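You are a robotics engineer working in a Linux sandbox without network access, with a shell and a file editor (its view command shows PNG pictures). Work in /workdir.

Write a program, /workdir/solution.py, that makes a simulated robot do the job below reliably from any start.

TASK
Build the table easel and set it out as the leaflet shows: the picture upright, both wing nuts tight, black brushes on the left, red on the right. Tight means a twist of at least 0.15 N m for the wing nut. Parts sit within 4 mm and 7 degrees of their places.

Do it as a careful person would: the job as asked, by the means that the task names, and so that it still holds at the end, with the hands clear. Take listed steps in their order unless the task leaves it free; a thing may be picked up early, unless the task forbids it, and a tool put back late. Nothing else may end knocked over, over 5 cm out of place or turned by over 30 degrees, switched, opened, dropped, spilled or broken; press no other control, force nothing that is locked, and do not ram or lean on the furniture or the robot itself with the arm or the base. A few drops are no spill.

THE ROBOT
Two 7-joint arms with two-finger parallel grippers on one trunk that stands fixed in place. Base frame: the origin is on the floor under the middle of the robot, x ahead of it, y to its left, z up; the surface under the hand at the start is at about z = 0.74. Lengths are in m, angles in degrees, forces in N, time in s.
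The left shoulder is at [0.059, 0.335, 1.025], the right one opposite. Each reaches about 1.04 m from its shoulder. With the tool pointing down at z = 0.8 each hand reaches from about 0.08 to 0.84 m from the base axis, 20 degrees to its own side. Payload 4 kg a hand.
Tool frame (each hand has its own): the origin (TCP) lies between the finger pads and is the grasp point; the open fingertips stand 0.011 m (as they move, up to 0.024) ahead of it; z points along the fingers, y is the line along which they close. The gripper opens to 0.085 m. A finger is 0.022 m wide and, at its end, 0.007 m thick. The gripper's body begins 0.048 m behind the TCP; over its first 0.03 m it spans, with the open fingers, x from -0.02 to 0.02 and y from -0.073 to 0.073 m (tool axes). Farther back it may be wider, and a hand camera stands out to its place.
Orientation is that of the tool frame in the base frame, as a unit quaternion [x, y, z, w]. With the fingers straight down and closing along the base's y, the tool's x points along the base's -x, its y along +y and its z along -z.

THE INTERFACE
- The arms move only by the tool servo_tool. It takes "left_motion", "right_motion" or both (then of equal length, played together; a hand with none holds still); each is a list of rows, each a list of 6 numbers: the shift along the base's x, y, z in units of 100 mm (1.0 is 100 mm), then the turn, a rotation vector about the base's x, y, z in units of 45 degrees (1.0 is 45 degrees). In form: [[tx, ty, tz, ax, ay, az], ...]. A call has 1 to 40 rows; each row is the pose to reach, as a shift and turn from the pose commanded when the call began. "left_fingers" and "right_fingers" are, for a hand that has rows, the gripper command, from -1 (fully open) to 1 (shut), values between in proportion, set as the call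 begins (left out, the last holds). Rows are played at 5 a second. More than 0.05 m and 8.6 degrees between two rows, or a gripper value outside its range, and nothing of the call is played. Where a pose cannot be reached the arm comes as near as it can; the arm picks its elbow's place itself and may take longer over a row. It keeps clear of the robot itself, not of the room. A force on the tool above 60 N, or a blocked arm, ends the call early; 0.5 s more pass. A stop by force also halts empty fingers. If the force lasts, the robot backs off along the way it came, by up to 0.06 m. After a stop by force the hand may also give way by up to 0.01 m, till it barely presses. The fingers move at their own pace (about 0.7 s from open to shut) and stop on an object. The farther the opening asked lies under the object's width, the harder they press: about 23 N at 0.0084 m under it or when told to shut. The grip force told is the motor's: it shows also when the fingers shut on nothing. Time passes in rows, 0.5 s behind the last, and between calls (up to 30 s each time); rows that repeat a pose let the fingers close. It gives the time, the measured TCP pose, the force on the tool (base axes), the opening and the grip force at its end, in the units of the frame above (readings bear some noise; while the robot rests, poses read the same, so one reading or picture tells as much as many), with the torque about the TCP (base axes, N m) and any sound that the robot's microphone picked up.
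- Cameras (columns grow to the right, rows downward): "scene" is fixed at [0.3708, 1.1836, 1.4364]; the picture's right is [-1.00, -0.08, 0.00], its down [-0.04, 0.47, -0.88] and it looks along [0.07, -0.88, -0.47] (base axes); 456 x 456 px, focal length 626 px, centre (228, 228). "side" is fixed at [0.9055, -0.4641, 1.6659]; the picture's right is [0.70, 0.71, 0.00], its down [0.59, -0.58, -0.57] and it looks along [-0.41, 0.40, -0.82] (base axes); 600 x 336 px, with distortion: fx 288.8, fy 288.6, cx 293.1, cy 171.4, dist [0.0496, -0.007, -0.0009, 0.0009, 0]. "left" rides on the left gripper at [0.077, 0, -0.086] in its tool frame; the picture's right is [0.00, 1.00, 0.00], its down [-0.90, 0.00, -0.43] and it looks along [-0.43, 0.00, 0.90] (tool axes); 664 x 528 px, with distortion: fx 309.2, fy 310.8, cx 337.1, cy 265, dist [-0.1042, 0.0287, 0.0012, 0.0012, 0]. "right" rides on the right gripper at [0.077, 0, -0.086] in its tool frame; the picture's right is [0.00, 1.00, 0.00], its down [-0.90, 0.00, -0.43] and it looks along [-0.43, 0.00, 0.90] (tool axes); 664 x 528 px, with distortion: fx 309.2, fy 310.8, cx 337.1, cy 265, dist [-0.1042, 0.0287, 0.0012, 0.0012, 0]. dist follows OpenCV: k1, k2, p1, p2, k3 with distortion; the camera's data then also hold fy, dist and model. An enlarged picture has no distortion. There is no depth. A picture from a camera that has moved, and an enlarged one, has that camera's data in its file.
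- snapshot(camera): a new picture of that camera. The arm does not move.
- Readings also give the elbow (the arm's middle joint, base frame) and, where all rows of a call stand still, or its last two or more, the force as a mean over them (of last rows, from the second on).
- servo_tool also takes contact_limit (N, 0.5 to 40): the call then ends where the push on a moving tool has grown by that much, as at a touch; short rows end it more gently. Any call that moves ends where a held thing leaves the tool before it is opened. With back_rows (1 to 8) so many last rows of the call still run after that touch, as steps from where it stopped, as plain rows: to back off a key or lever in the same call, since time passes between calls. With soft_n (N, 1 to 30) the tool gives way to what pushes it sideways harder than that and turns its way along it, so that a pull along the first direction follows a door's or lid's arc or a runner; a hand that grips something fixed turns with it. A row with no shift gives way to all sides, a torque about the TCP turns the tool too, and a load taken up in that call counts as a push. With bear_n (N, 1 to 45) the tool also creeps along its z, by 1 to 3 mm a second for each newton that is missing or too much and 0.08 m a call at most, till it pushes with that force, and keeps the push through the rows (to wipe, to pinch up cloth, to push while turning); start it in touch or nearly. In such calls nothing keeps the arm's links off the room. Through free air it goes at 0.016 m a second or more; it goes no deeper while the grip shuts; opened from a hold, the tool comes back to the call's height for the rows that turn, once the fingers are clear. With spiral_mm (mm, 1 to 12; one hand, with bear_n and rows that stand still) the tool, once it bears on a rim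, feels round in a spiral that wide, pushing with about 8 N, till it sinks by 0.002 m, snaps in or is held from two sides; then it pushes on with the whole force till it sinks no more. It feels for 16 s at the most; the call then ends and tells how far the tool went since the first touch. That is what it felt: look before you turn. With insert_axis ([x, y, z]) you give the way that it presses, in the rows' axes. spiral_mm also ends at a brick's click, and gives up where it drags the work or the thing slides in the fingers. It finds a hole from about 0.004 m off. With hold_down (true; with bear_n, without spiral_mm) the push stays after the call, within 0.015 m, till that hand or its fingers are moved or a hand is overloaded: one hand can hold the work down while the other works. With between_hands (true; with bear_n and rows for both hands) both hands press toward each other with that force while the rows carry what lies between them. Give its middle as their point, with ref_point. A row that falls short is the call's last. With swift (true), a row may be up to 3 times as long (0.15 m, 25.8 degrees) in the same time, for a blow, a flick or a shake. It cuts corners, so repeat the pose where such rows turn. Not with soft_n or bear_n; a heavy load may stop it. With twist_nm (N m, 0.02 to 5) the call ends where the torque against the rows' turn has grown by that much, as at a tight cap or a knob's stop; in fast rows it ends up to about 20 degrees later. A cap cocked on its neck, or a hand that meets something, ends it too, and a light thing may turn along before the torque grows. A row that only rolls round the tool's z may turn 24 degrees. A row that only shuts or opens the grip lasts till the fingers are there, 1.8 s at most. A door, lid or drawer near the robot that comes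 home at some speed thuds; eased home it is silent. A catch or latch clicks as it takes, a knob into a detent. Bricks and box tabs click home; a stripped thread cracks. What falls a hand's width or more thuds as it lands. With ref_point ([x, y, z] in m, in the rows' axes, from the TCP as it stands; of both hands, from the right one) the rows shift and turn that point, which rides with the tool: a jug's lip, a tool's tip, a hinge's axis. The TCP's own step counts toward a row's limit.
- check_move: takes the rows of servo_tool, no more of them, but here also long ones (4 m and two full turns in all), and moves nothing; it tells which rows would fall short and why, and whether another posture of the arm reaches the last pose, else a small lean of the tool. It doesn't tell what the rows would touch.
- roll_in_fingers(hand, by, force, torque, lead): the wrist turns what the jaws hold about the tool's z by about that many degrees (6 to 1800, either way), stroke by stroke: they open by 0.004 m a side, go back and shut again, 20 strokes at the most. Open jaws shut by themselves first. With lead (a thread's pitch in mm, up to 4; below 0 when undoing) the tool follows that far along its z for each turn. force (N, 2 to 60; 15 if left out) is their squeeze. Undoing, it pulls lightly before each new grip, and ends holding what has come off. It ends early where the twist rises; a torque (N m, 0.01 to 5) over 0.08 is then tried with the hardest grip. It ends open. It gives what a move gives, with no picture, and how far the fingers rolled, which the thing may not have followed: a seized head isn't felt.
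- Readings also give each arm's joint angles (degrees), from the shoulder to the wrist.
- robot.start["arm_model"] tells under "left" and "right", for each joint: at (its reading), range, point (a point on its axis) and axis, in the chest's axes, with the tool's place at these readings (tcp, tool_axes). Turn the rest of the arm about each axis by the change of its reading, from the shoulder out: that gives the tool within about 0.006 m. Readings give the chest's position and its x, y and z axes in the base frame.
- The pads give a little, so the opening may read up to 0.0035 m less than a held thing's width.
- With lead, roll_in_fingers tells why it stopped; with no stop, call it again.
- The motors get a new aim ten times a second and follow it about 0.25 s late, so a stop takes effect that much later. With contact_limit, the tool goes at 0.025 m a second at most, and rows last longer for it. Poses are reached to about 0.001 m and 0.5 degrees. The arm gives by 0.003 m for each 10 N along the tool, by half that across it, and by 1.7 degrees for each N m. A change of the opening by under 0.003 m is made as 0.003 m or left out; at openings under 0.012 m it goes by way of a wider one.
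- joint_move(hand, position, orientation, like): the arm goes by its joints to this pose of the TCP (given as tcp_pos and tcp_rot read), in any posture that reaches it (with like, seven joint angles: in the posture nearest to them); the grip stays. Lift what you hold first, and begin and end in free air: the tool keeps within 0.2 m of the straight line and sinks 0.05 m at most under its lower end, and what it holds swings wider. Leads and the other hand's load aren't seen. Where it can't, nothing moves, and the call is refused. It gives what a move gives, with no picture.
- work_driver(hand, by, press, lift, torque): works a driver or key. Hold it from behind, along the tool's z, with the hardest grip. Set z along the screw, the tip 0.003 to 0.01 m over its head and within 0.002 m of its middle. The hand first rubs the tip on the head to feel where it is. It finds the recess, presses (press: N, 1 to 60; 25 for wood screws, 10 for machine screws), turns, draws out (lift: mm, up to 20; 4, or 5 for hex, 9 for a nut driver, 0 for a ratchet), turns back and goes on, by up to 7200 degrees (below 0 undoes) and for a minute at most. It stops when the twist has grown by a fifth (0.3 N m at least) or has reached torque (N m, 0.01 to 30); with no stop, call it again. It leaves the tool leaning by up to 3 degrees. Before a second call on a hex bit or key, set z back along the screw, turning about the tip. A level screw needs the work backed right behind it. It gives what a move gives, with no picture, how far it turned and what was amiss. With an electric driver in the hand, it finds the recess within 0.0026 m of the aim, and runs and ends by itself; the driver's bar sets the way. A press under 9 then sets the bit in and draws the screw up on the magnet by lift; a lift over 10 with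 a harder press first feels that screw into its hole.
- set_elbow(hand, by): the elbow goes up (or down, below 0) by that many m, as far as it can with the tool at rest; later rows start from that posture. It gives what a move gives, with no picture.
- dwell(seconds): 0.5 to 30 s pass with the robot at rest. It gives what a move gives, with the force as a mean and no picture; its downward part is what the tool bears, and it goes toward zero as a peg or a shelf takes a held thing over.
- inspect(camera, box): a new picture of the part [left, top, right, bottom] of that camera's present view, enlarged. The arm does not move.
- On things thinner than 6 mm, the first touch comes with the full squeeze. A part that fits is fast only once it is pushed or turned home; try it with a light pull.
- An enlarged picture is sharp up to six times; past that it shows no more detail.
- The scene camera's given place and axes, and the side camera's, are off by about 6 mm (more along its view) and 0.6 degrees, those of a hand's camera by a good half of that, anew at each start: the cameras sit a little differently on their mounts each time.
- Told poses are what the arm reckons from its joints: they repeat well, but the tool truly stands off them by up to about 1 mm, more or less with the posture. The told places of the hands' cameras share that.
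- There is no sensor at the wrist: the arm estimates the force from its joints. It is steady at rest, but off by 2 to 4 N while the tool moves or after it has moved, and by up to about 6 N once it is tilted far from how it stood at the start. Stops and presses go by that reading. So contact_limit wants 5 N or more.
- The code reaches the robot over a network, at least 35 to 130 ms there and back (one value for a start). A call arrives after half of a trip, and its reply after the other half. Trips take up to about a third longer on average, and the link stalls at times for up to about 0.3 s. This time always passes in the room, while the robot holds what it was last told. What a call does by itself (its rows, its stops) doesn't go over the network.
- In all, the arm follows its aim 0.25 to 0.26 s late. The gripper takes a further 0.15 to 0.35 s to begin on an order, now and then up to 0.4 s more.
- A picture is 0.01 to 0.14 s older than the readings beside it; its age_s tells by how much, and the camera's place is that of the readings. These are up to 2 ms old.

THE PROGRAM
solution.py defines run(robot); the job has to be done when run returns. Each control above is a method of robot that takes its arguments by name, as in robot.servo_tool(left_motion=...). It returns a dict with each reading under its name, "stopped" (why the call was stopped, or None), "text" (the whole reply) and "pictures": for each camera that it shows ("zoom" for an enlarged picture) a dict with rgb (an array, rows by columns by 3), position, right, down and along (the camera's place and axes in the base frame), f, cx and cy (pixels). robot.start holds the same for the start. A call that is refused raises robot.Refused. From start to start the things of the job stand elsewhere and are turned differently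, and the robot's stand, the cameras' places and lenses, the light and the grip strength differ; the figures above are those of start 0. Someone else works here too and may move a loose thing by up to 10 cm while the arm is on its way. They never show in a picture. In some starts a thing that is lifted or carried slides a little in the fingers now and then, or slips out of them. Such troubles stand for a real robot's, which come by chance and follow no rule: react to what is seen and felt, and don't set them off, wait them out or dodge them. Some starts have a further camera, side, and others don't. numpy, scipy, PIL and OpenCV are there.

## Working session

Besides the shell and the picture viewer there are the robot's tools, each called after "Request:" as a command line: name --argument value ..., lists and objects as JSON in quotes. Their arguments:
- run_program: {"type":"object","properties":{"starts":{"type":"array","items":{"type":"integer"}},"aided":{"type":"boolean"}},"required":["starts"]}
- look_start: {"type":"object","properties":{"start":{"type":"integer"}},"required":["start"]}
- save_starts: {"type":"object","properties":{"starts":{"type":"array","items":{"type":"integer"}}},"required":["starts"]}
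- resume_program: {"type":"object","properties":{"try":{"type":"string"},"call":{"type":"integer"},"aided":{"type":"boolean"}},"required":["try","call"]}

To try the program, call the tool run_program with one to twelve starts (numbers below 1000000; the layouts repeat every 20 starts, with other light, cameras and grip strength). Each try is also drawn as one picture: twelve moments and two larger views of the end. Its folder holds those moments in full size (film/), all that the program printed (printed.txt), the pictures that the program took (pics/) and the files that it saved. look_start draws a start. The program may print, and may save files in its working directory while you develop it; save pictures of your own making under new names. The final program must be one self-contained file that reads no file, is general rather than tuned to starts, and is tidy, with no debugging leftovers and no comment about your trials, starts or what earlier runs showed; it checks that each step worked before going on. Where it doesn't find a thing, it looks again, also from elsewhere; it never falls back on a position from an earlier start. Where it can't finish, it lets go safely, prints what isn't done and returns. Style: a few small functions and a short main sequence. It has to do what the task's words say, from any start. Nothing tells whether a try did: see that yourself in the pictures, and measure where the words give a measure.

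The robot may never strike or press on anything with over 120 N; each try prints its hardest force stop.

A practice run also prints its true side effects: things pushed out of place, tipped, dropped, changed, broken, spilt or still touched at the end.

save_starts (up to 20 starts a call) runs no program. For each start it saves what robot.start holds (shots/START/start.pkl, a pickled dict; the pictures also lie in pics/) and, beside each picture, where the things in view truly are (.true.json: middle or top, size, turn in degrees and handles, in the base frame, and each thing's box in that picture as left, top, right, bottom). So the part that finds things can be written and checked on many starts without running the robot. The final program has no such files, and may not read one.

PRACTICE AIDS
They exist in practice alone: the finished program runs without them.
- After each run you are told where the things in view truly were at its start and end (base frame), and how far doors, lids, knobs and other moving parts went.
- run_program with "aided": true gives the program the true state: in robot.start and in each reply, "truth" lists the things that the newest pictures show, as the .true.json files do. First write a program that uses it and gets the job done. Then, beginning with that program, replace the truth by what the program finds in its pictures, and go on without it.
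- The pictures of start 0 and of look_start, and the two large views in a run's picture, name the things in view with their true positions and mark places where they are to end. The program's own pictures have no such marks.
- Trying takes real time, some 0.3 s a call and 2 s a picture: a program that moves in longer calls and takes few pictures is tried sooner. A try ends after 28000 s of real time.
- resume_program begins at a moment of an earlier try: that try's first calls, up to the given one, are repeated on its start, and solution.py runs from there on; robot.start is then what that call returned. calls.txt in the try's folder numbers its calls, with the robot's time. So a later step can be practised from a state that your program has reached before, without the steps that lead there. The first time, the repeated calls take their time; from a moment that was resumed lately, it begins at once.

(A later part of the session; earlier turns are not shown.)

Request:
run_program --starts '[152,153,154,155,156,157,158,159,160,161,162,163]'

```text
start 152: the program ran to its end; ended at 2249 s after 1350 calls; force stops 0; side effects: none; picture: runs/046_start152/film.png
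truly, at the start (base frame, m): easel base middle [0.382, -0.093, 0.77], turned -94.0 degrees; easel upright middle [0.504, 0.261, 0.859], turned -89.0 degrees; ledge peg middle [0.317, -0.314, 0.761], turned -92.0 degrees; steel washer middle [0.31, -0.413, 0.756], turned -92.0 degrees; blue water pot middle [0.599, -0.435, 0.761], turned 174.0 degrees; easel upright middle [0.507, 0.141, 0.859], turned -89.0 degrees; ledge peg middle [0.316, -0.364, 0.761], turned -92.0 degrees; steel washer middle [0.309, -0.463, 0.756], turned -92.0 degrees; blue water pot middle [0.699, -0.085, 0.761], turned -24.0 degrees; easel ledge middle [0.398, 0.198, 0.757], turned -89.0 degrees; painted landscape block middle [0.453, 0.2, 0.798], turned -89.0 degrees; easel clamp bar middle [0.333, 0.197, 0.758], turned -89.0 degrees; easel head rail middle [0.27, 0.196, 0.758], turned -89.0 degrees; four well china palette middle [0.372, -0.39, 0.754], turned -92.0 degrees; black mop paintbrush middle [0.491, -0.319, 0.83], turned -92.0 degrees; black mop paintbrush middle [0.488, -0.419, 0.83], turned -92.0 degrees
truly, at the end (base frame, m): easel base middle [0.386, -0.091, 0.77], turned -96.0 degrees; easel upright middle [0.454, -0.158, 0.875], turned -96.0 degrees; ledge peg middle [0.449, -0.038, 0.815], turned -96.0 degrees; steel washer middle [0.476, -0.161, 0.976], turned -98.0 degrees; blue water pot middle [0.336, 0.027, 0.781], turned -178.0 degrees; easel upright middle [0.466, -0.04, 0.875], turned -96.0 degrees; ledge peg middle [0.437, -0.156, 0.815], turned -93.0 degrees; steel washer middle [0.488, -0.042, 0.976], turned -89.0 degrees; blue water pot middle [0.312, -0.196, 0.781], turned -76.0 degrees; easel ledge middle [0.444, -0.098, 0.833], turned -96.0 degrees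; painted landscape block middle [0.448, -0.098, 0.891], turned -96.0 degrees; easel clamp bar middle [0.468, -0.1, 0.944], turned -96.0 degrees; easel head rail middle [0.481, -0.101, 0.97], turned -96.0 degrees; four well china palette middle [0.321, -0.085, 0.768], turned -96.0 degrees; black mop paintbrush middle [0.47, 0.029, 0.844], turned -96.0 degrees; black mop paintbrush middle [0.417, 0.035, 0.844], turned -6.0 degrees

start 153: the program ran to its end; ended at 2256 s after 1384 calls; force stops 0; side effects: none; picture: runs/046_start153/film.png
truly, at the start (base frame, m): easel base middle [0.414, -0.043, 0.77], turned -83.0 degrees; easel upright middle [0.494, 0.32, 0.859], turned -88.0 degrees; ledge peg middle [0.334, -0.265, 0.761], turned -90.0 degrees; steel washer middle [0.33, -0.365, 0.756], turned -90.0 degrees; blue water pot middle [0.473, -0.479, 0.761], turned 178.0 degrees; easel upright middle [0.498, 0.2, 0.859], turned -88.0 degrees; ledge peg middle [0.334, -0.315, 0.761], turned -90.0 degrees; steel washer middle [0.33, -0.415, 0.756], turned -90.0 degrees; blue water pot middle [0.696, -0.538, 0.761], turned -19.0 degrees; easel ledge middle [0.388, 0.257, 0.757], turned -88.0 degrees; painted landscape block middle [0.443, 0.258, 0.798], turned -88.0 degrees; easel clamp bar middle [0.323, 0.255, 0.758], turned -88.0 degrees; easel head rail middle [0.26, 0.252, 0.758], turned -88.0 degrees; four well china palette middle [0.391, -0.34, 0.754], turned -90.0 degrees; black mop paintbrush middle [0.508, -0.265, 0.83], turned -90.0 degrees; black mop paintbrush middle [0.508, -0.365, 0.83], turned -90.0 degrees
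truly, at the end (base frame, m): easel base middle [0.416, -0.042, 0.77], turned -84.0 degrees; easel upright middle [0.496, -0.094, 0.875], turned -84.0 degrees; ledge peg middle [0.467, 0.023, 0.815], turned -84.0 degrees; steel washer middle [0.518, -0.092, 0.976], turned -87.0 degrees; blue water pot middle [0.343, 0.063, 0.781], turned -177.0 degrees; easel upright middle [0.484, 0.025, 0.875], turned -84.0 degrees; ledge peg middle [0.479, -0.095, 0.815], turned -81.0 degrees; blue water pot middle [0.366, -0.16, 0.781], turned 2.0 degrees; easel ledge middle [0.475, -0.036, 0.833], turned -84.0 degrees; painted landscape block middle [0.478, -0.035, 0.891], turned -84.0 degrees; easel clamp bar middle [0.498, -0.034, 0.944], turned -84.0 degrees; easel head rail middle [0.511, -0.032, 0.97], turned -84.0 degrees; four well china palette middle [0.352, -0.049, 0.768], turned -84.0 degrees; black mop paintbrush middle [0.474, 0.093, 0.844], turned -84.0 degrees; black mop paintbrush middle [0.42, 0.087, 0.844], turned 6.0 degrees; red sable paintbrush middle [0.447, -0.168, 0.84], turned -84.0 degrees

start 154: the program ran to its end; ended at 2242 s after 1392 calls; force stops 0; side effects: none; picture: runs/046_start154/film.png
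truly, at the start (base frame, m): easel base middle [0.471, 0.124, 0.77], turned -90.0 degrees; easel upright middle [0.557, 0.476, 0.859], turned -94.0 degrees; ledge peg middle [0.384, -0.115, 0.761], turned -90.0 degrees; steel washer middle [0.38, -0.215, 0.756], turned -90.0 degrees; blue water pot middle [0.297, 0.047, 0.761], turned -109.0 degrees; easel upright middle [0.548, 0.357, 0.859], turned -94.0 degrees; ledge peg middle [0.384, -0.165, 0.761], turned -90.0 degrees; steel washer middle [0.38, -0.265, 0.756], turned -90.0 degrees; blue water pot middle [0.557, -0.354, 0.761], turned 128.0 degrees; easel ledge middle [0.445, 0.425, 0.757], turned -94.0 degrees; painted landscape block middle [0.5, 0.421, 0.798], turned -94.0 degrees; easel clamp bar middle [0.38, 0.43, 0.758], turned -94.0 degrees; easel head rail middle [0.317, 0.435, 0.758], turned -94.0 degrees; four well china palette middle [0.441, -0.19, 0.754], turned -90.0 degrees; black mop paintbrush middle [0.558, -0.115, 0.83], turned -90.0 degrees; black mop paintbrush middle [0.558, -0.215, 0.83], turned -90.0 degrees
truly, at the end (base frame, m): easel base middle [0.473, 0.123, 0.77], turned -89.0 degrees; easel upright middle [0.548, 0.064, 0.875], turned -90.0 degrees; ledge peg middle [0.53, 0.183, 0.815], turned -107.0 degrees; steel washer middle [0.57, 0.064, 0.976], turned -142.0 degrees; blue water pot middle [0.409, 0.235, 0.781], turned -123.0 degrees; easel upright middle [0.547, 0.183, 0.875], turned -90.0 degrees; ledge peg middle [0.531, 0.064, 0.815], turned -100.0 degrees; steel washer middle [0.569, 0.183, 0.976], turned -89.0 degrees; blue water pot middle [0.412, 0.01, 0.781], turned 143.0 degrees; easel ledge middle [0.532, 0.123, 0.833], turned -89.0 degrees; painted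 landscape block middle [0.535, 0.123, 0.891], turned -89.0 degrees; easel clamp bar middle [0.555, 0.124, 0.944], turned -89.0 degrees; easel head rail middle [0.569, 0.124, 0.97], turned -89.0 degrees; four well china palette middle [0.409, 0.123, 0.768], turned -89.0 degrees; black mop paintbrush middle [0.543, 0.252, 0.844], turned -89.0 degrees; black mop paintbrush middle [0.489, 0.251, 0.844], turned -59.0 degrees

start 155: the program ran to its end; ended at 2134 s after 1360 calls; force stops 0; side effects: none; picture: runs/046_start155/film.png
truly, at the start (base frame, m): easel base middle [0.397, -0.035, 0.77], turned -92.0 degrees; easel upright middle [0.48, 0.346, 0.859], turned -88.0 degrees; ledge peg middle [0.334, -0.265, 0.761], turned -90.0 degrees; steel washer middle [0.33, -0.365, 0.756], turned -90.0 degrees; blue water pot middle [0.582, -0.292, 0.761], turned 74.0 degrees; easel upright middle [0.484, 0.226, 0.859], turned -88.0 degrees; ledge peg middle [0.334, -0.315, 0.761], turned -90.0 degrees; steel washer middle [0.33, -0.415, 0.756], turned -90.0 degrees; blue water pot middle [0.22, -0.509, 0.761], turned 130.0 degrees; easel ledge middle [0.374, 0.282, 0.757], turned -88.0 degrees; painted landscape block middle [0.429, 0.284, 0.798], turned -88.0 degrees; easel clamp bar middle [0.309, 0.28, 0.758], turned -88.0 degrees; easel head rail middle [0.246, 0.278, 0.758], turned -88.0 degrees; four well china palette middle [0.391, -0.34, 0.754], turned -90.0 degrees; black mop paintbrush middle [0.508, -0.265, 0.83], turned -90.0 degrees; black mop paintbrush middle [0.508, -0.365, 0.83], turned -90.0 degrees
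truly, at the end (base frame, m): easel base middle [0.399, -0.034, 0.77], turned -93.0 degrees; easel upright middle [0.471, -0.097, 0.875], turned -93.0 degrees; ledge peg middle [0.459, 0.023, 0.815], turned -93.0 degrees; steel washer middle [0.493, -0.098, 0.976], turned -92.0 degrees; blue water pot middle [0.342, 0.081, 0.781], turned 87.0 degrees; easel upright middle [0.476, 0.022, 0.875], turned -93.0 degrees; ledge peg middle [0.453, -0.096, 0.815], turned -90.0 degrees; steel washer middle [0.498, 0.021, 0.976], turned -94.0 degrees; blue water pot middle [0.332, -0.143, 0.781], turned 113.0 degrees; easel ledge middle [0.458, -0.037, 0.833], turned -93.0 degrees; painted landscape block middle [0.461, -0.036, 0.891], turned -93.0 degrees; easel clamp bar middle [0.482, -0.037, 0.944], turned -93.0 degrees; easel head rail middle [0.495, -0.038, 0.97], turned -93.0 degrees; four well china palette middle [0.335, -0.031, 0.768], turned -93.0 degrees; black mop paintbrush middle [0.476, 0.091, 0.844], turned -93.0 degrees; black mop paintbrush middle [0.423, 0.093, 0.844], turned -3.0 degrees

start 156: the program ran to its end; ended at 1971 s after 1327 calls; force stops 0; side effects: none; picture: runs/046_start156/film.png
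truly, at the start (base frame, m): easel base middle [0.404, -0.036, 0.77], turned -83.0 degrees; easel upright middle [0.508, 0.32, 0.859], turned -90.0 degrees; ledge peg middle [0.334, -0.265, 0.761], turned -90.0 degrees; steel washer middle [0.33, -0.365, 0.756], turned -90.0 degrees; blue water pot middle [0.553, -0.504, 0.761], turned 86.0 degrees; easel upright middle [0.508, 0.2, 0.859], turned -90.0 degrees; ledge peg middle [0.334, -0.315, 0.761], turned -90.0 degrees; steel washer middle [0.33, -0.415, 0.756], turned -90.0 degrees; blue water pot middle [0.283, -0.361, 0.767], turned -100.0 degrees; easel ledge middle [0.4, 0.26, 0.757], turned -90.0 degrees; painted landscape block middle [0.455, 0.26, 0.798], turned -90.0 degrees; easel clamp bar middle [0.335, 0.26, 0.758], turned -90.0 degrees; easel head rail middle [0.272, 0.26, 0.758], turned -90.0 degrees; four well china palette middle [0.391, -0.34, 0.754], turned -90.0 degrees; black mop paintbrush middle [0.508, -0.265, 0.83], turned -90.0 degrees; black mop paintbrush middle [0.508, -0.365, 0.83], turned -90.0 degrees
truly, at the end (base frame, m): easel base middle [0.404, -0.035, 0.77], turned -83.0 degrees; easel upright middle [0.485, -0.085, 0.875], turned -83.0 degrees; ledge peg middle [0.453, 0.031, 0.815], turned -83.0 degrees; steel washer middle [0.507, -0.082, 0.976], turned -176.0 degrees; blue water pot middle [0.329, 0.068, 0.781], turned 79.0 degrees; easel upright middle [0.47, 0.033, 0.875], turned -83.0 degrees; ledge peg middle [0.468, -0.087, 0.815], turned -79.0 degrees; steel washer middle [0.493, 0.036, 0.976], turned -83.0 degrees; blue water pot middle [0.357, -0.155, 0.781], turned -93.0 degrees; easel ledge middle [0.462, -0.028, 0.833], turned -83.0 degrees; painted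 landscape block middle [0.466, -0.027, 0.891], turned -83.0 degrees; easel clamp bar middle [0.486, -0.025, 0.944], turned -83.0 degrees; easel head rail middle [0.499, -0.023, 0.97], turned -83.0 degrees; four well china palette middle [0.34, -0.044, 0.768], turned -83.0 degrees; black mop paintbrush middle [0.459, 0.1, 0.844], turned -83.0 degrees; black mop paintbrush middle [0.405, 0.094, 0.844], turned -173.0 degrees

start 157: the program ran to its end; ended at 6358 s after 3702 calls; force stops 0; side effects: none; picture: runs/046_start157/film.png
truly, at the start (base frame, m): easel base middle [0.575, 0.006, 0.77], turned -90.0 degrees; easel upright middle [0.691, 0.365, 0.859], turned -88.0 degrees; ledge peg middle [0.534, -0.215, 0.761], turned -90.0 degrees; steel washer middle [0.53, -0.315, 0.756], turned -90.0 degrees; blue water pot middle [0.75, -0.1, 0.761], turned -166.0 degrees; easel upright middle [0.695, 0.245, 0.859], turned -88.0 degrees; ledge peg middle [0.534, -0.265, 0.761], turned -90.0 degrees; steel washer middle [0.53, -0.365, 0.756], turned -90.0 degrees; blue water pot middle [0.786, -0.334, 0.761], turned -146.0 degrees; easel ledge middle [0.585, 0.302, 0.757], turned -88.0 degrees; painted landscape block middle [0.64, 0.304, 0.798], turned -88.0 degrees; easel clamp bar middle [0.926, 0.293, 0.747], turned -74.0 degrees; easel head rail middle [0.457, 0.299, 0.758], turned -88.0 degrees; four well china palette middle [0.591, -0.29, 0.754], turned -90.0 degrees; black mop paintbrush middle [0.708, -0.215, 0.83], turned -90.0 degrees; black mop paintbrush middle [0.708, -0.315, 0.83], turned -90.0 degrees
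truly, at the end (base frame, m): easel base middle [0.541, 0.001, 0.77], turned -88.0 degrees; easel upright middle [0.618, -0.056, 0.875], turned -88.0 degrees; ledge peg middle [0.596, 0.063, 0.815], turned -94.0 degrees; blue water pot middle [0.475, 0.111, 0.781], turned -148.0 degrees; easel upright middle [0.613, 0.063, 0.875], turned -88.0 degrees; blue water pot middle [0.484, -0.114, 0.781], turned 159.0 degrees; easel ledge middle [0.6, 0.003, 0.833], turned -88.0 degrees; painted landscape block middle [0.604, 0.002, 0.891], turned -88.0 degrees; easel clamp bar middle [0.624, 0.004, 0.944], turned -88.0 degrees; easel head rail middle [0.637, 0.004, 0.97], turned -88.0 degrees; four well china palette middle [0.477, -0.002, 0.768], turned -88.0 degrees; black mop paintbrush middle [0.696, -0.216, 0.83], turned -84.0 degrees; black mop paintbrush middle [0.69, -0.311, 0.83], turned -87.0 degrees; red sable paintbrush middle [0.689, -0.26, 0.826], turned -92.0 degrees; red sable paintbrush middle [0.692, -0.361, 0.826], turned -88.0 degrees; wing nut middle [0.642, -0.055, 0.986], turned 36.0 degrees
Stopped: the brush is not where it was. Not done: brush, brush, brush, brush

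start 158: the program ran to its end; ended at 2216 s after 1341 calls; force stops 0; side effects: none; picture: runs/046_start158/film.png
truly, at the start (base frame, m): easel base middle [0.566, -0.037, 0.77], turned -85.0 degrees; easel upright middle [0.646, 0.333, 0.859], turned -92.0 degrees; ledge peg middle [0.458, -0.27, 0.761], turned -90.0 degrees; steel washer middle [0.453, -0.37, 0.756], turned -90.0 degrees; blue water pot middle [0.77, -0.377, 0.761], turned -39.0 degrees; easel upright middle [0.643, 0.213, 0.859], turned -92.0 degrees; ledge peg middle [0.457, -0.32, 0.761], turned -90.0 degrees; steel washer middle [0.453, -0.42, 0.756], turned -90.0 degrees; blue water pot middle [0.719, -0.269, 0.761], turned 110.0 degrees; easel ledge middle [0.537, 0.276, 0.757], turned -92.0 degrees; painted landscape block middle [0.592, 0.275, 0.798], turned -92.0 degrees; easel clamp bar middle [0.472, 0.278, 0.758], turned -92.0 degrees; easel head rail middle [0.409, 0.28, 0.758], turned -92.0 degrees; four well china palette middle [0.514, -0.346, 0.754], turned -90.0 degrees; black mop paintbrush middle [0.632, -0.271, 0.83], turned -90.0 degrees; black mop paintbrush middle [0.631, -0.371, 0.83], turned -90.0 degrees
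truly, at the end (base frame, m): easel base middle [0.531, -0.041, 0.77], turned -83.0 degrees; easel upright middle [0.613, -0.091, 0.875], turned -83.0 degrees; ledge peg middle [0.581, 0.025, 0.815], turned -89.0 degrees; steel washer middle [0.635, -0.089, 0.976], turned -112.0 degrees; blue water pot middle [0.484, -0.16, 0.781], turned -32.0 degrees; easel upright middle [0.598, 0.027, 0.875], turned -83.0 degrees; ledge peg middle [0.596, -0.094, 0.815], turned -88.0 degrees; steel washer middle [0.62, 0.03, 0.976], turned -113.0 degrees; blue water pot middle [0.456, 0.062, 0.781], turned 102.0 degrees; easel ledge middle [0.59, -0.034, 0.833], turned -83.0 degrees; painted landscape block middle [0.594, -0.034, 0.891], turned -83.0 degrees; easel clamp bar middle [0.614, -0.031, 0.944], turned -83.0 degrees; easel head rail middle [0.627, -0.03, 0.97], turned -83.0 degrees; four well china palette middle [0.468, -0.05, 0.768], turned -83.0 degrees; black mop paintbrush middle [0.587, 0.094, 0.844], turned -53.0 degrees; black mop paintbrush middle [0.534, 0.088, 0.844], turned -54.0 degrees

start 159: the program ran to its end; ended at 2476 s after 1507 calls; force stops 0; side effects: none; picture: runs/046_start159/film.png
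truly, at the start (base frame, m): easel base middle [0.419, -0.047, 0.77], turned -84.0 degrees; easel upright middle [0.495, 0.335, 0.859], turned -86.0 degrees; ledge peg middle [0.334, -0.265, 0.761], turned -90.0 degrees; steel washer middle [0.33, -0.365, 0.756], turned -90.0 degrees; blue water pot middle [0.583, -0.424, 0.761], turned 115.0 degrees; easel upright middle [0.503, 0.216, 0.859], turned -86.0 degrees; ledge peg middle [0.334, -0.315, 0.761], turned -90.0 degrees; steel washer middle [0.33, -0.415, 0.756], turned -90.0 degrees; blue water pot middle [0.592, -0.272, 0.761], turned -24.0 degrees; easel ledge middle [0.391, 0.267, 0.757], turned -86.0 degrees; painted landscape block middle [0.446, 0.272, 0.798], turned -86.0 degrees; easel clamp bar middle [0.327, 0.263, 0.758], turned -86.0 degrees; easel head rail middle [0.264, 0.258, 0.758], turned -86.0 degrees; four well china palette middle [0.391, -0.34, 0.754], turned -90.0 degrees; black mop paintbrush middle [0.508, -0.265, 0.83], turned -90.0 degrees; black mop paintbrush middle [0.508, -0.365, 0.83], turned -90.0 degrees
truly, at the end (base frame, m): easel base middle [0.422, -0.045, 0.77], turned -85.0 degrees; easel upright middle [0.501, -0.098, 0.875], turned -85.0 degrees; ledge peg middle [0.474, 0.019, 0.815], turned -85.0 degrees; steel washer middle [0.523, -0.097, 0.976], turned -88.0 degrees; blue water pot middle [0.37, -0.162, 0.781], turned 106.0 degrees; easel upright middle [0.491, 0.02, 0.875], turned -85.0 degrees; ledge peg middle [0.484, -0.1, 0.815], turned -82.0 degrees; steel washer middle [0.513, 0.023, 0.976], turned -92.0 degrees; blue water pot middle [0.35, 0.061, 0.781], turned -4.0 degrees; easel ledge middle [0.481, -0.04, 0.833], turned -85.0 degrees;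 painted landscape block middle [0.484, -0.039, 0.891], turned -85.0 degrees; easel clamp bar middle [0.504, -0.038, 0.944], turned -85.0 degrees; easel head rail middle [0.517, -0.037, 0.97], turned -85.0 degrees; four well china palette middle [0.358, -0.051, 0.768], turned -85.0 degrees; black mop paintbrush middle [0.482, 0.089, 0.844], turned -85.0 degrees; black mop paintbrush middle [0.428, 0.083, 0.844], turned 5.0 degrees

start 160: the program ran to its end; ended at 2741 s after 1735 calls; force stops 0; side effects: none; picture: runs/046_start160/film.png
truly, at the start (base frame, m): easel base middle [0.531, 0.049, 0.77], turned -86.0 degrees; easel upright middle [0.656, 0.425, 0.859], turned -89.0 degrees; ledge peg middle [0.484, -0.165, 0.761], turned -90.0 degrees; steel washer middle [0.48, -0.265, 0.756], turned -90.0 degrees; blue water pot middle [0.358, -0.309, 0.761], turned 43.0 degrees; easel upright middle [0.657, 0.305, 0.859], turned -89.0 degrees; ledge peg middle [0.484, -0.215, 0.761], turned -90.0 degrees; steel washer middle [0.48, -0.315, 0.756], turned -90.0 degrees; blue water pot middle [0.731, -0.359, 0.761], turned 106.0 degrees; easel ledge middle [0.549, 0.364, 0.757], turned -89.0 degrees; painted landscape block middle [0.604, 0.364, 0.798], turned -89.0 degrees; easel clamp bar middle [0.484, 0.363, 0.758], turned -89.0 degrees; easel head rail middle [0.421, 0.362, 0.758], turned -89.0 degrees; four well china palette middle [0.541, -0.24, 0.754], turned -90.0 degrees; black mop paintbrush middle [0.658, -0.165, 0.83], turned -90.0 degrees; black mop paintbrush middle [0.658, -0.265, 0.83], turned -90.0 degrees
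truly, at the end (base frame, m): easel base middle [0.541, 0.052, 0.77], turned -88.0 degrees; easel upright middle [0.618, -0.005, 0.875], turned -88.0 degrees; ledge peg middle [0.596, 0.114, 0.815], turned -97.0 degrees; steel washer middle [0.64, -0.004, 0.976], turned -117.0 degrees; blue water pot middle [0.484, -0.062, 0.781], turned 46.0 degrees; easel upright middle [0.613, 0.114, 0.875], turned -88.0 degrees; ledge peg middle [0.601, -0.006, 0.815], turned -94.0 degrees; steel washer middle [0.635, 0.116, 0.976], turned -118.0 degrees; blue water pot middle [0.475, 0.161, 0.781], turned 109.0 degrees; easel ledge middle [0.6, 0.054, 0.833], turned -88.0 degrees; painted landscape block middle [0.603, 0.054, 0.891], turned -88.0 degrees; easel clamp bar middle [0.624, 0.055, 0.944], turned -88.0 degrees; easel head rail middle [0.637, 0.056, 0.97], turned -88.0 degrees; four well china palette middle [0.476, 0.049, 0.768], turned -88.0 degrees; black mop paintbrush middle [0.608, 0.183, 0.844], turned -58.0 degrees; black mop paintbrush middle [0.554, 0.181, 0.844], turned -59.0 degrees

start 161: the program ran to its end; ended at 1978 s after 1240 calls; force stops 0; side effects: none; picture: runs/046_start161/film.png
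truly, at the start (base frame, m): easel base middle [0.499, 0.053, 0.77], turned -84.0 degrees; easel upright middle [0.585, 0.43, 0.859], turned -86.0 degrees; ledge peg middle [0.438, -0.167, 0.761], turned -91.0 degrees; steel washer middle [0.433, -0.267, 0.756], turned -91.0 degrees; blue water pot middle [0.492, -0.468, 0.761], turned 73.0 degrees; easel upright middle [0.593, 0.31, 0.859], turned -86.0 degrees; ledge peg middle [0.438, -0.217, 0.761], turned -91.0 degrees; steel washer middle [0.433, -0.317, 0.756], turned -91.0 degrees; blue water pot middle [0.687, -0.4, 0.761], turned -116.0 degrees; easel ledge middle [0.481, 0.362, 0.757], turned -86.0 degrees; painted landscape block middle [0.536, 0.366, 0.798], turned -86.0 degrees; easel clamp bar middle [0.771, 0.382, 0.747], turned 99.0 degrees; easel head rail middle [0.353, 0.353, 0.758], turned -86.0 degrees; four well china palette middle [0.495, -0.242, 0.754], turned -91.0 degrees; black mop paintbrush middle [0.612, -0.168, 0.83], turned -91.0 degrees; black mop paintbrush middle [0.611, -0.268, 0.83], turned -91.0 degrees
truly, at the end (base frame, m): easel base middle [0.501, 0.052, 0.77], turned -83.0 degrees; easel upright middle [0.582, 0.002, 0.875], turned -84.0 degrees; ledge peg middle [0.551, 0.118, 0.815], turned -102.0 degrees; steel washer middle [0.604, 0.004, 0.976], turned -114.0 degrees; blue water pot middle [0.427, 0.156, 0.781], turned 80.0 degrees; easel upright middle [0.568, 0.12, 0.875], turned -83.0 degrees; ledge peg middle [0.565, 0.0, 0.815], turned -90.0 degrees; steel washer middle [0.59, 0.123, 0.976], turned -114.0 degrees; blue water pot middle [0.453, -0.065, 0.781], turned -128.0 degrees; easel ledge middle [0.56, 0.059, 0.833], turned -83.0 degrees; painted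 landscape block middle [0.563, 0.059, 0.891], turned -83.0 degrees; easel clamp bar middle [0.583, 0.062, 0.944], turned -83.0 degrees; easel head rail middle [0.596, 0.064, 0.97], turned -83.0 degrees; four well china palette middle [0.438, 0.045, 0.768], turned -84.0 degrees; black mop paintbrush middle [0.558, 0.188, 0.844], turned -54.0 degrees; black mop paintbrush middle [0.504, 0.182, 0.844], turned -53.0 degrees

start 162: the program ran to its end; ended at 1263 s after 700 calls; force stops 0; side effects: none; picture: runs/046_start162/film.png
truly, at the start (base frame, m): easel base middle [0.61, -0.09, 0.77], turned -89.0 degrees; easel upright middle [0.695, 0.259, 0.859], turned -91.0 degrees; ledge peg middle [0.534, -0.315, 0.761], turned -90.0 degrees; steel washer middle [0.53, -0.415, 0.756], turned -90.0 degrees; blue water pot middle [0.794, -0.44, 0.761], turned 78.0 degrees; easel upright middle [0.693, 0.139, 0.859], turned -91.0 degrees; ledge peg middle [0.534, -0.365, 0.761], turned -90.0 degrees; steel washer middle [0.53, -0.465, 0.756], turned -90.0 degrees; blue water pot middle [0.412, -0.382, 0.761], turned -49.0 degrees; easel ledge middle [0.586, 0.201, 0.757], turned -91.0 degrees; painted landscape block middle [0.641, 0.2, 0.798], turned -91.0 degrees; easel clamp bar middle [0.521, 0.202, 0.758], turned -91.0 degrees; easel head rail middle [0.458, 0.203, 0.758], turned -91.0 degrees; four well china palette middle [0.591, -0.39, 0.754], turned -90.0 degrees; black mop paintbrush middle [0.708, -0.315, 0.83], turned -90.0 degrees; black mop paintbrush middle [0.708, -0.415, 0.83], turned -90.0 degrees
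truly, at the end (base frame, m): easel base middle [0.573, -0.095, 0.77], turned -88.0 degrees; easel upright middle [0.65, -0.152, 0.875], turned -88.0 degrees; ledge peg middle [0.633, -0.153, 0.815], turned -94.0 degrees; blue water pot middle [0.794, -0.44, 0.761], turned 78.0 degrees; easel upright middle [0.646, -0.032, 0.875], turned -88.0 degrees; ledge peg middle [0.629, -0.033, 0.815], turned -98.0 degrees; steel washer middle [0.7, -0.198, 0.741], turned 138.0 degrees; blue water pot middle [0.412, -0.382, 0.761], turned -49.0 degrees; easel ledge middle [0.632, -0.093, 0.834], turned -88.0 degrees; painted landscape block middle [0.636, -0.093, 0.891], turned -88.0 degrees; easel clamp bar middle [0.656, -0.092, 0.944], turned -88.0 degrees; easel head rail middle [0.669, -0.09, 0.97], turned -88.0 degrees; four well china palette middle [0.591, -0.39, 0.754], turned -90.0 degrees; black mop paintbrush middle [0.708, -0.315, 0.83], turned -90.0 degrees; black mop paintbrush middle [0.708, -0.415, 0.83], turned -90.0 degrees; red sable paintbrush middle [0.708, -0.365, 0.826], turned -90.0 degrees
Stopped: the washer is not where it was. Not done: washer, nut, nut, palette, pot, pot, brush, brush, brush, brush

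start 163: the program ran to its end; ended at 2102 s after 1331 calls; force stops 0; side effects: none; picture: runs/046_start163/film.png
truly, at the start (base frame, m): easel base middle [0.477, -0.024, 0.77], turned -89.0 degrees; easel upright middle [0.556, 0.352, 0.859], turned -88.0 degrees; ledge peg middle [0.373, -0.301, 0.761], turned -85.0 degrees; steel washer middle [0.378, -0.401, 0.756], turned -85.0 degrees; blue water pot middle [0.646, -0.299, 0.761], turned 161.0 degrees; easel upright middle [0.56, 0.232, 0.859], turned -88.0 degrees; ledge peg middle [0.378, -0.351, 0.761], turned -85.0 degrees; steel washer middle [0.383, -0.451, 0.756], turned -85.0 degrees; blue water pot middle [0.279, -0.163, 0.761], turned -103.0 degrees; easel ledge middle [0.45, 0.289, 0.757], turned -88.0 degrees; painted landscape block middle [0.505, 0.291, 0.798], turned -88.0 degrees; easel clamp bar middle [0.385, 0.287, 0.758], turned -88.0 degrees; easel head rail middle [0.322, 0.285, 0.758], turned -88.0 degrees; four well china palette middle [0.437, -0.371, 0.754], turned -85.0 degrees; black mop paintbrush middle [0.547, -0.286, 0.83], turned -85.0 degrees; black mop paintbrush middle [0.556, -0.385, 0.83], turned -85.0 degrees
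truly, at the end (base frame, m): easel base middle [0.48, -0.022, 0.77], turned -90.0 degrees; easel upright middle [0.555, 0.037, 0.875], turned -91.0 degrees; ledge peg middle [0.537, -0.082, 0.815], turned -88.0 degrees; steel washer middle [0.576, -0.082, 0.976], turned -99.0 degrees; blue water pot middle [0.417, -0.133, 0.781], turned 175.0 degrees; easel upright middle [0.554, -0.082, 0.875], turned -90.0 degrees; ledge peg middle [0.538, 0.038, 0.815], turned -80.0 degrees; steel washer middle [0.577, 0.037, 0.976], turned -88.0 degrees; blue water pot middle [0.418, 0.091, 0.781], turned -134.0 degrees; easel ledge middle [0.539, -0.022, 0.833], turned -90.0 degrees; painted landscape block middle [0.543, -0.022, 0.891], turned -90.0 degrees; easel clamp bar middle [0.563, -0.022, 0.944], turned -90.0 degrees; easel head rail middle [0.576, -0.022, 0.97], turned -90.0 degrees; four well china palette middle [0.416, -0.022, 0.768], turned -91.0 degrees; black mop paintbrush middle [0.553, 0.106, 0.844], turned -30.0 degrees; black mop paintbrush middle [0.499, 0.106, 0.844], turned -1.0 degrees
```

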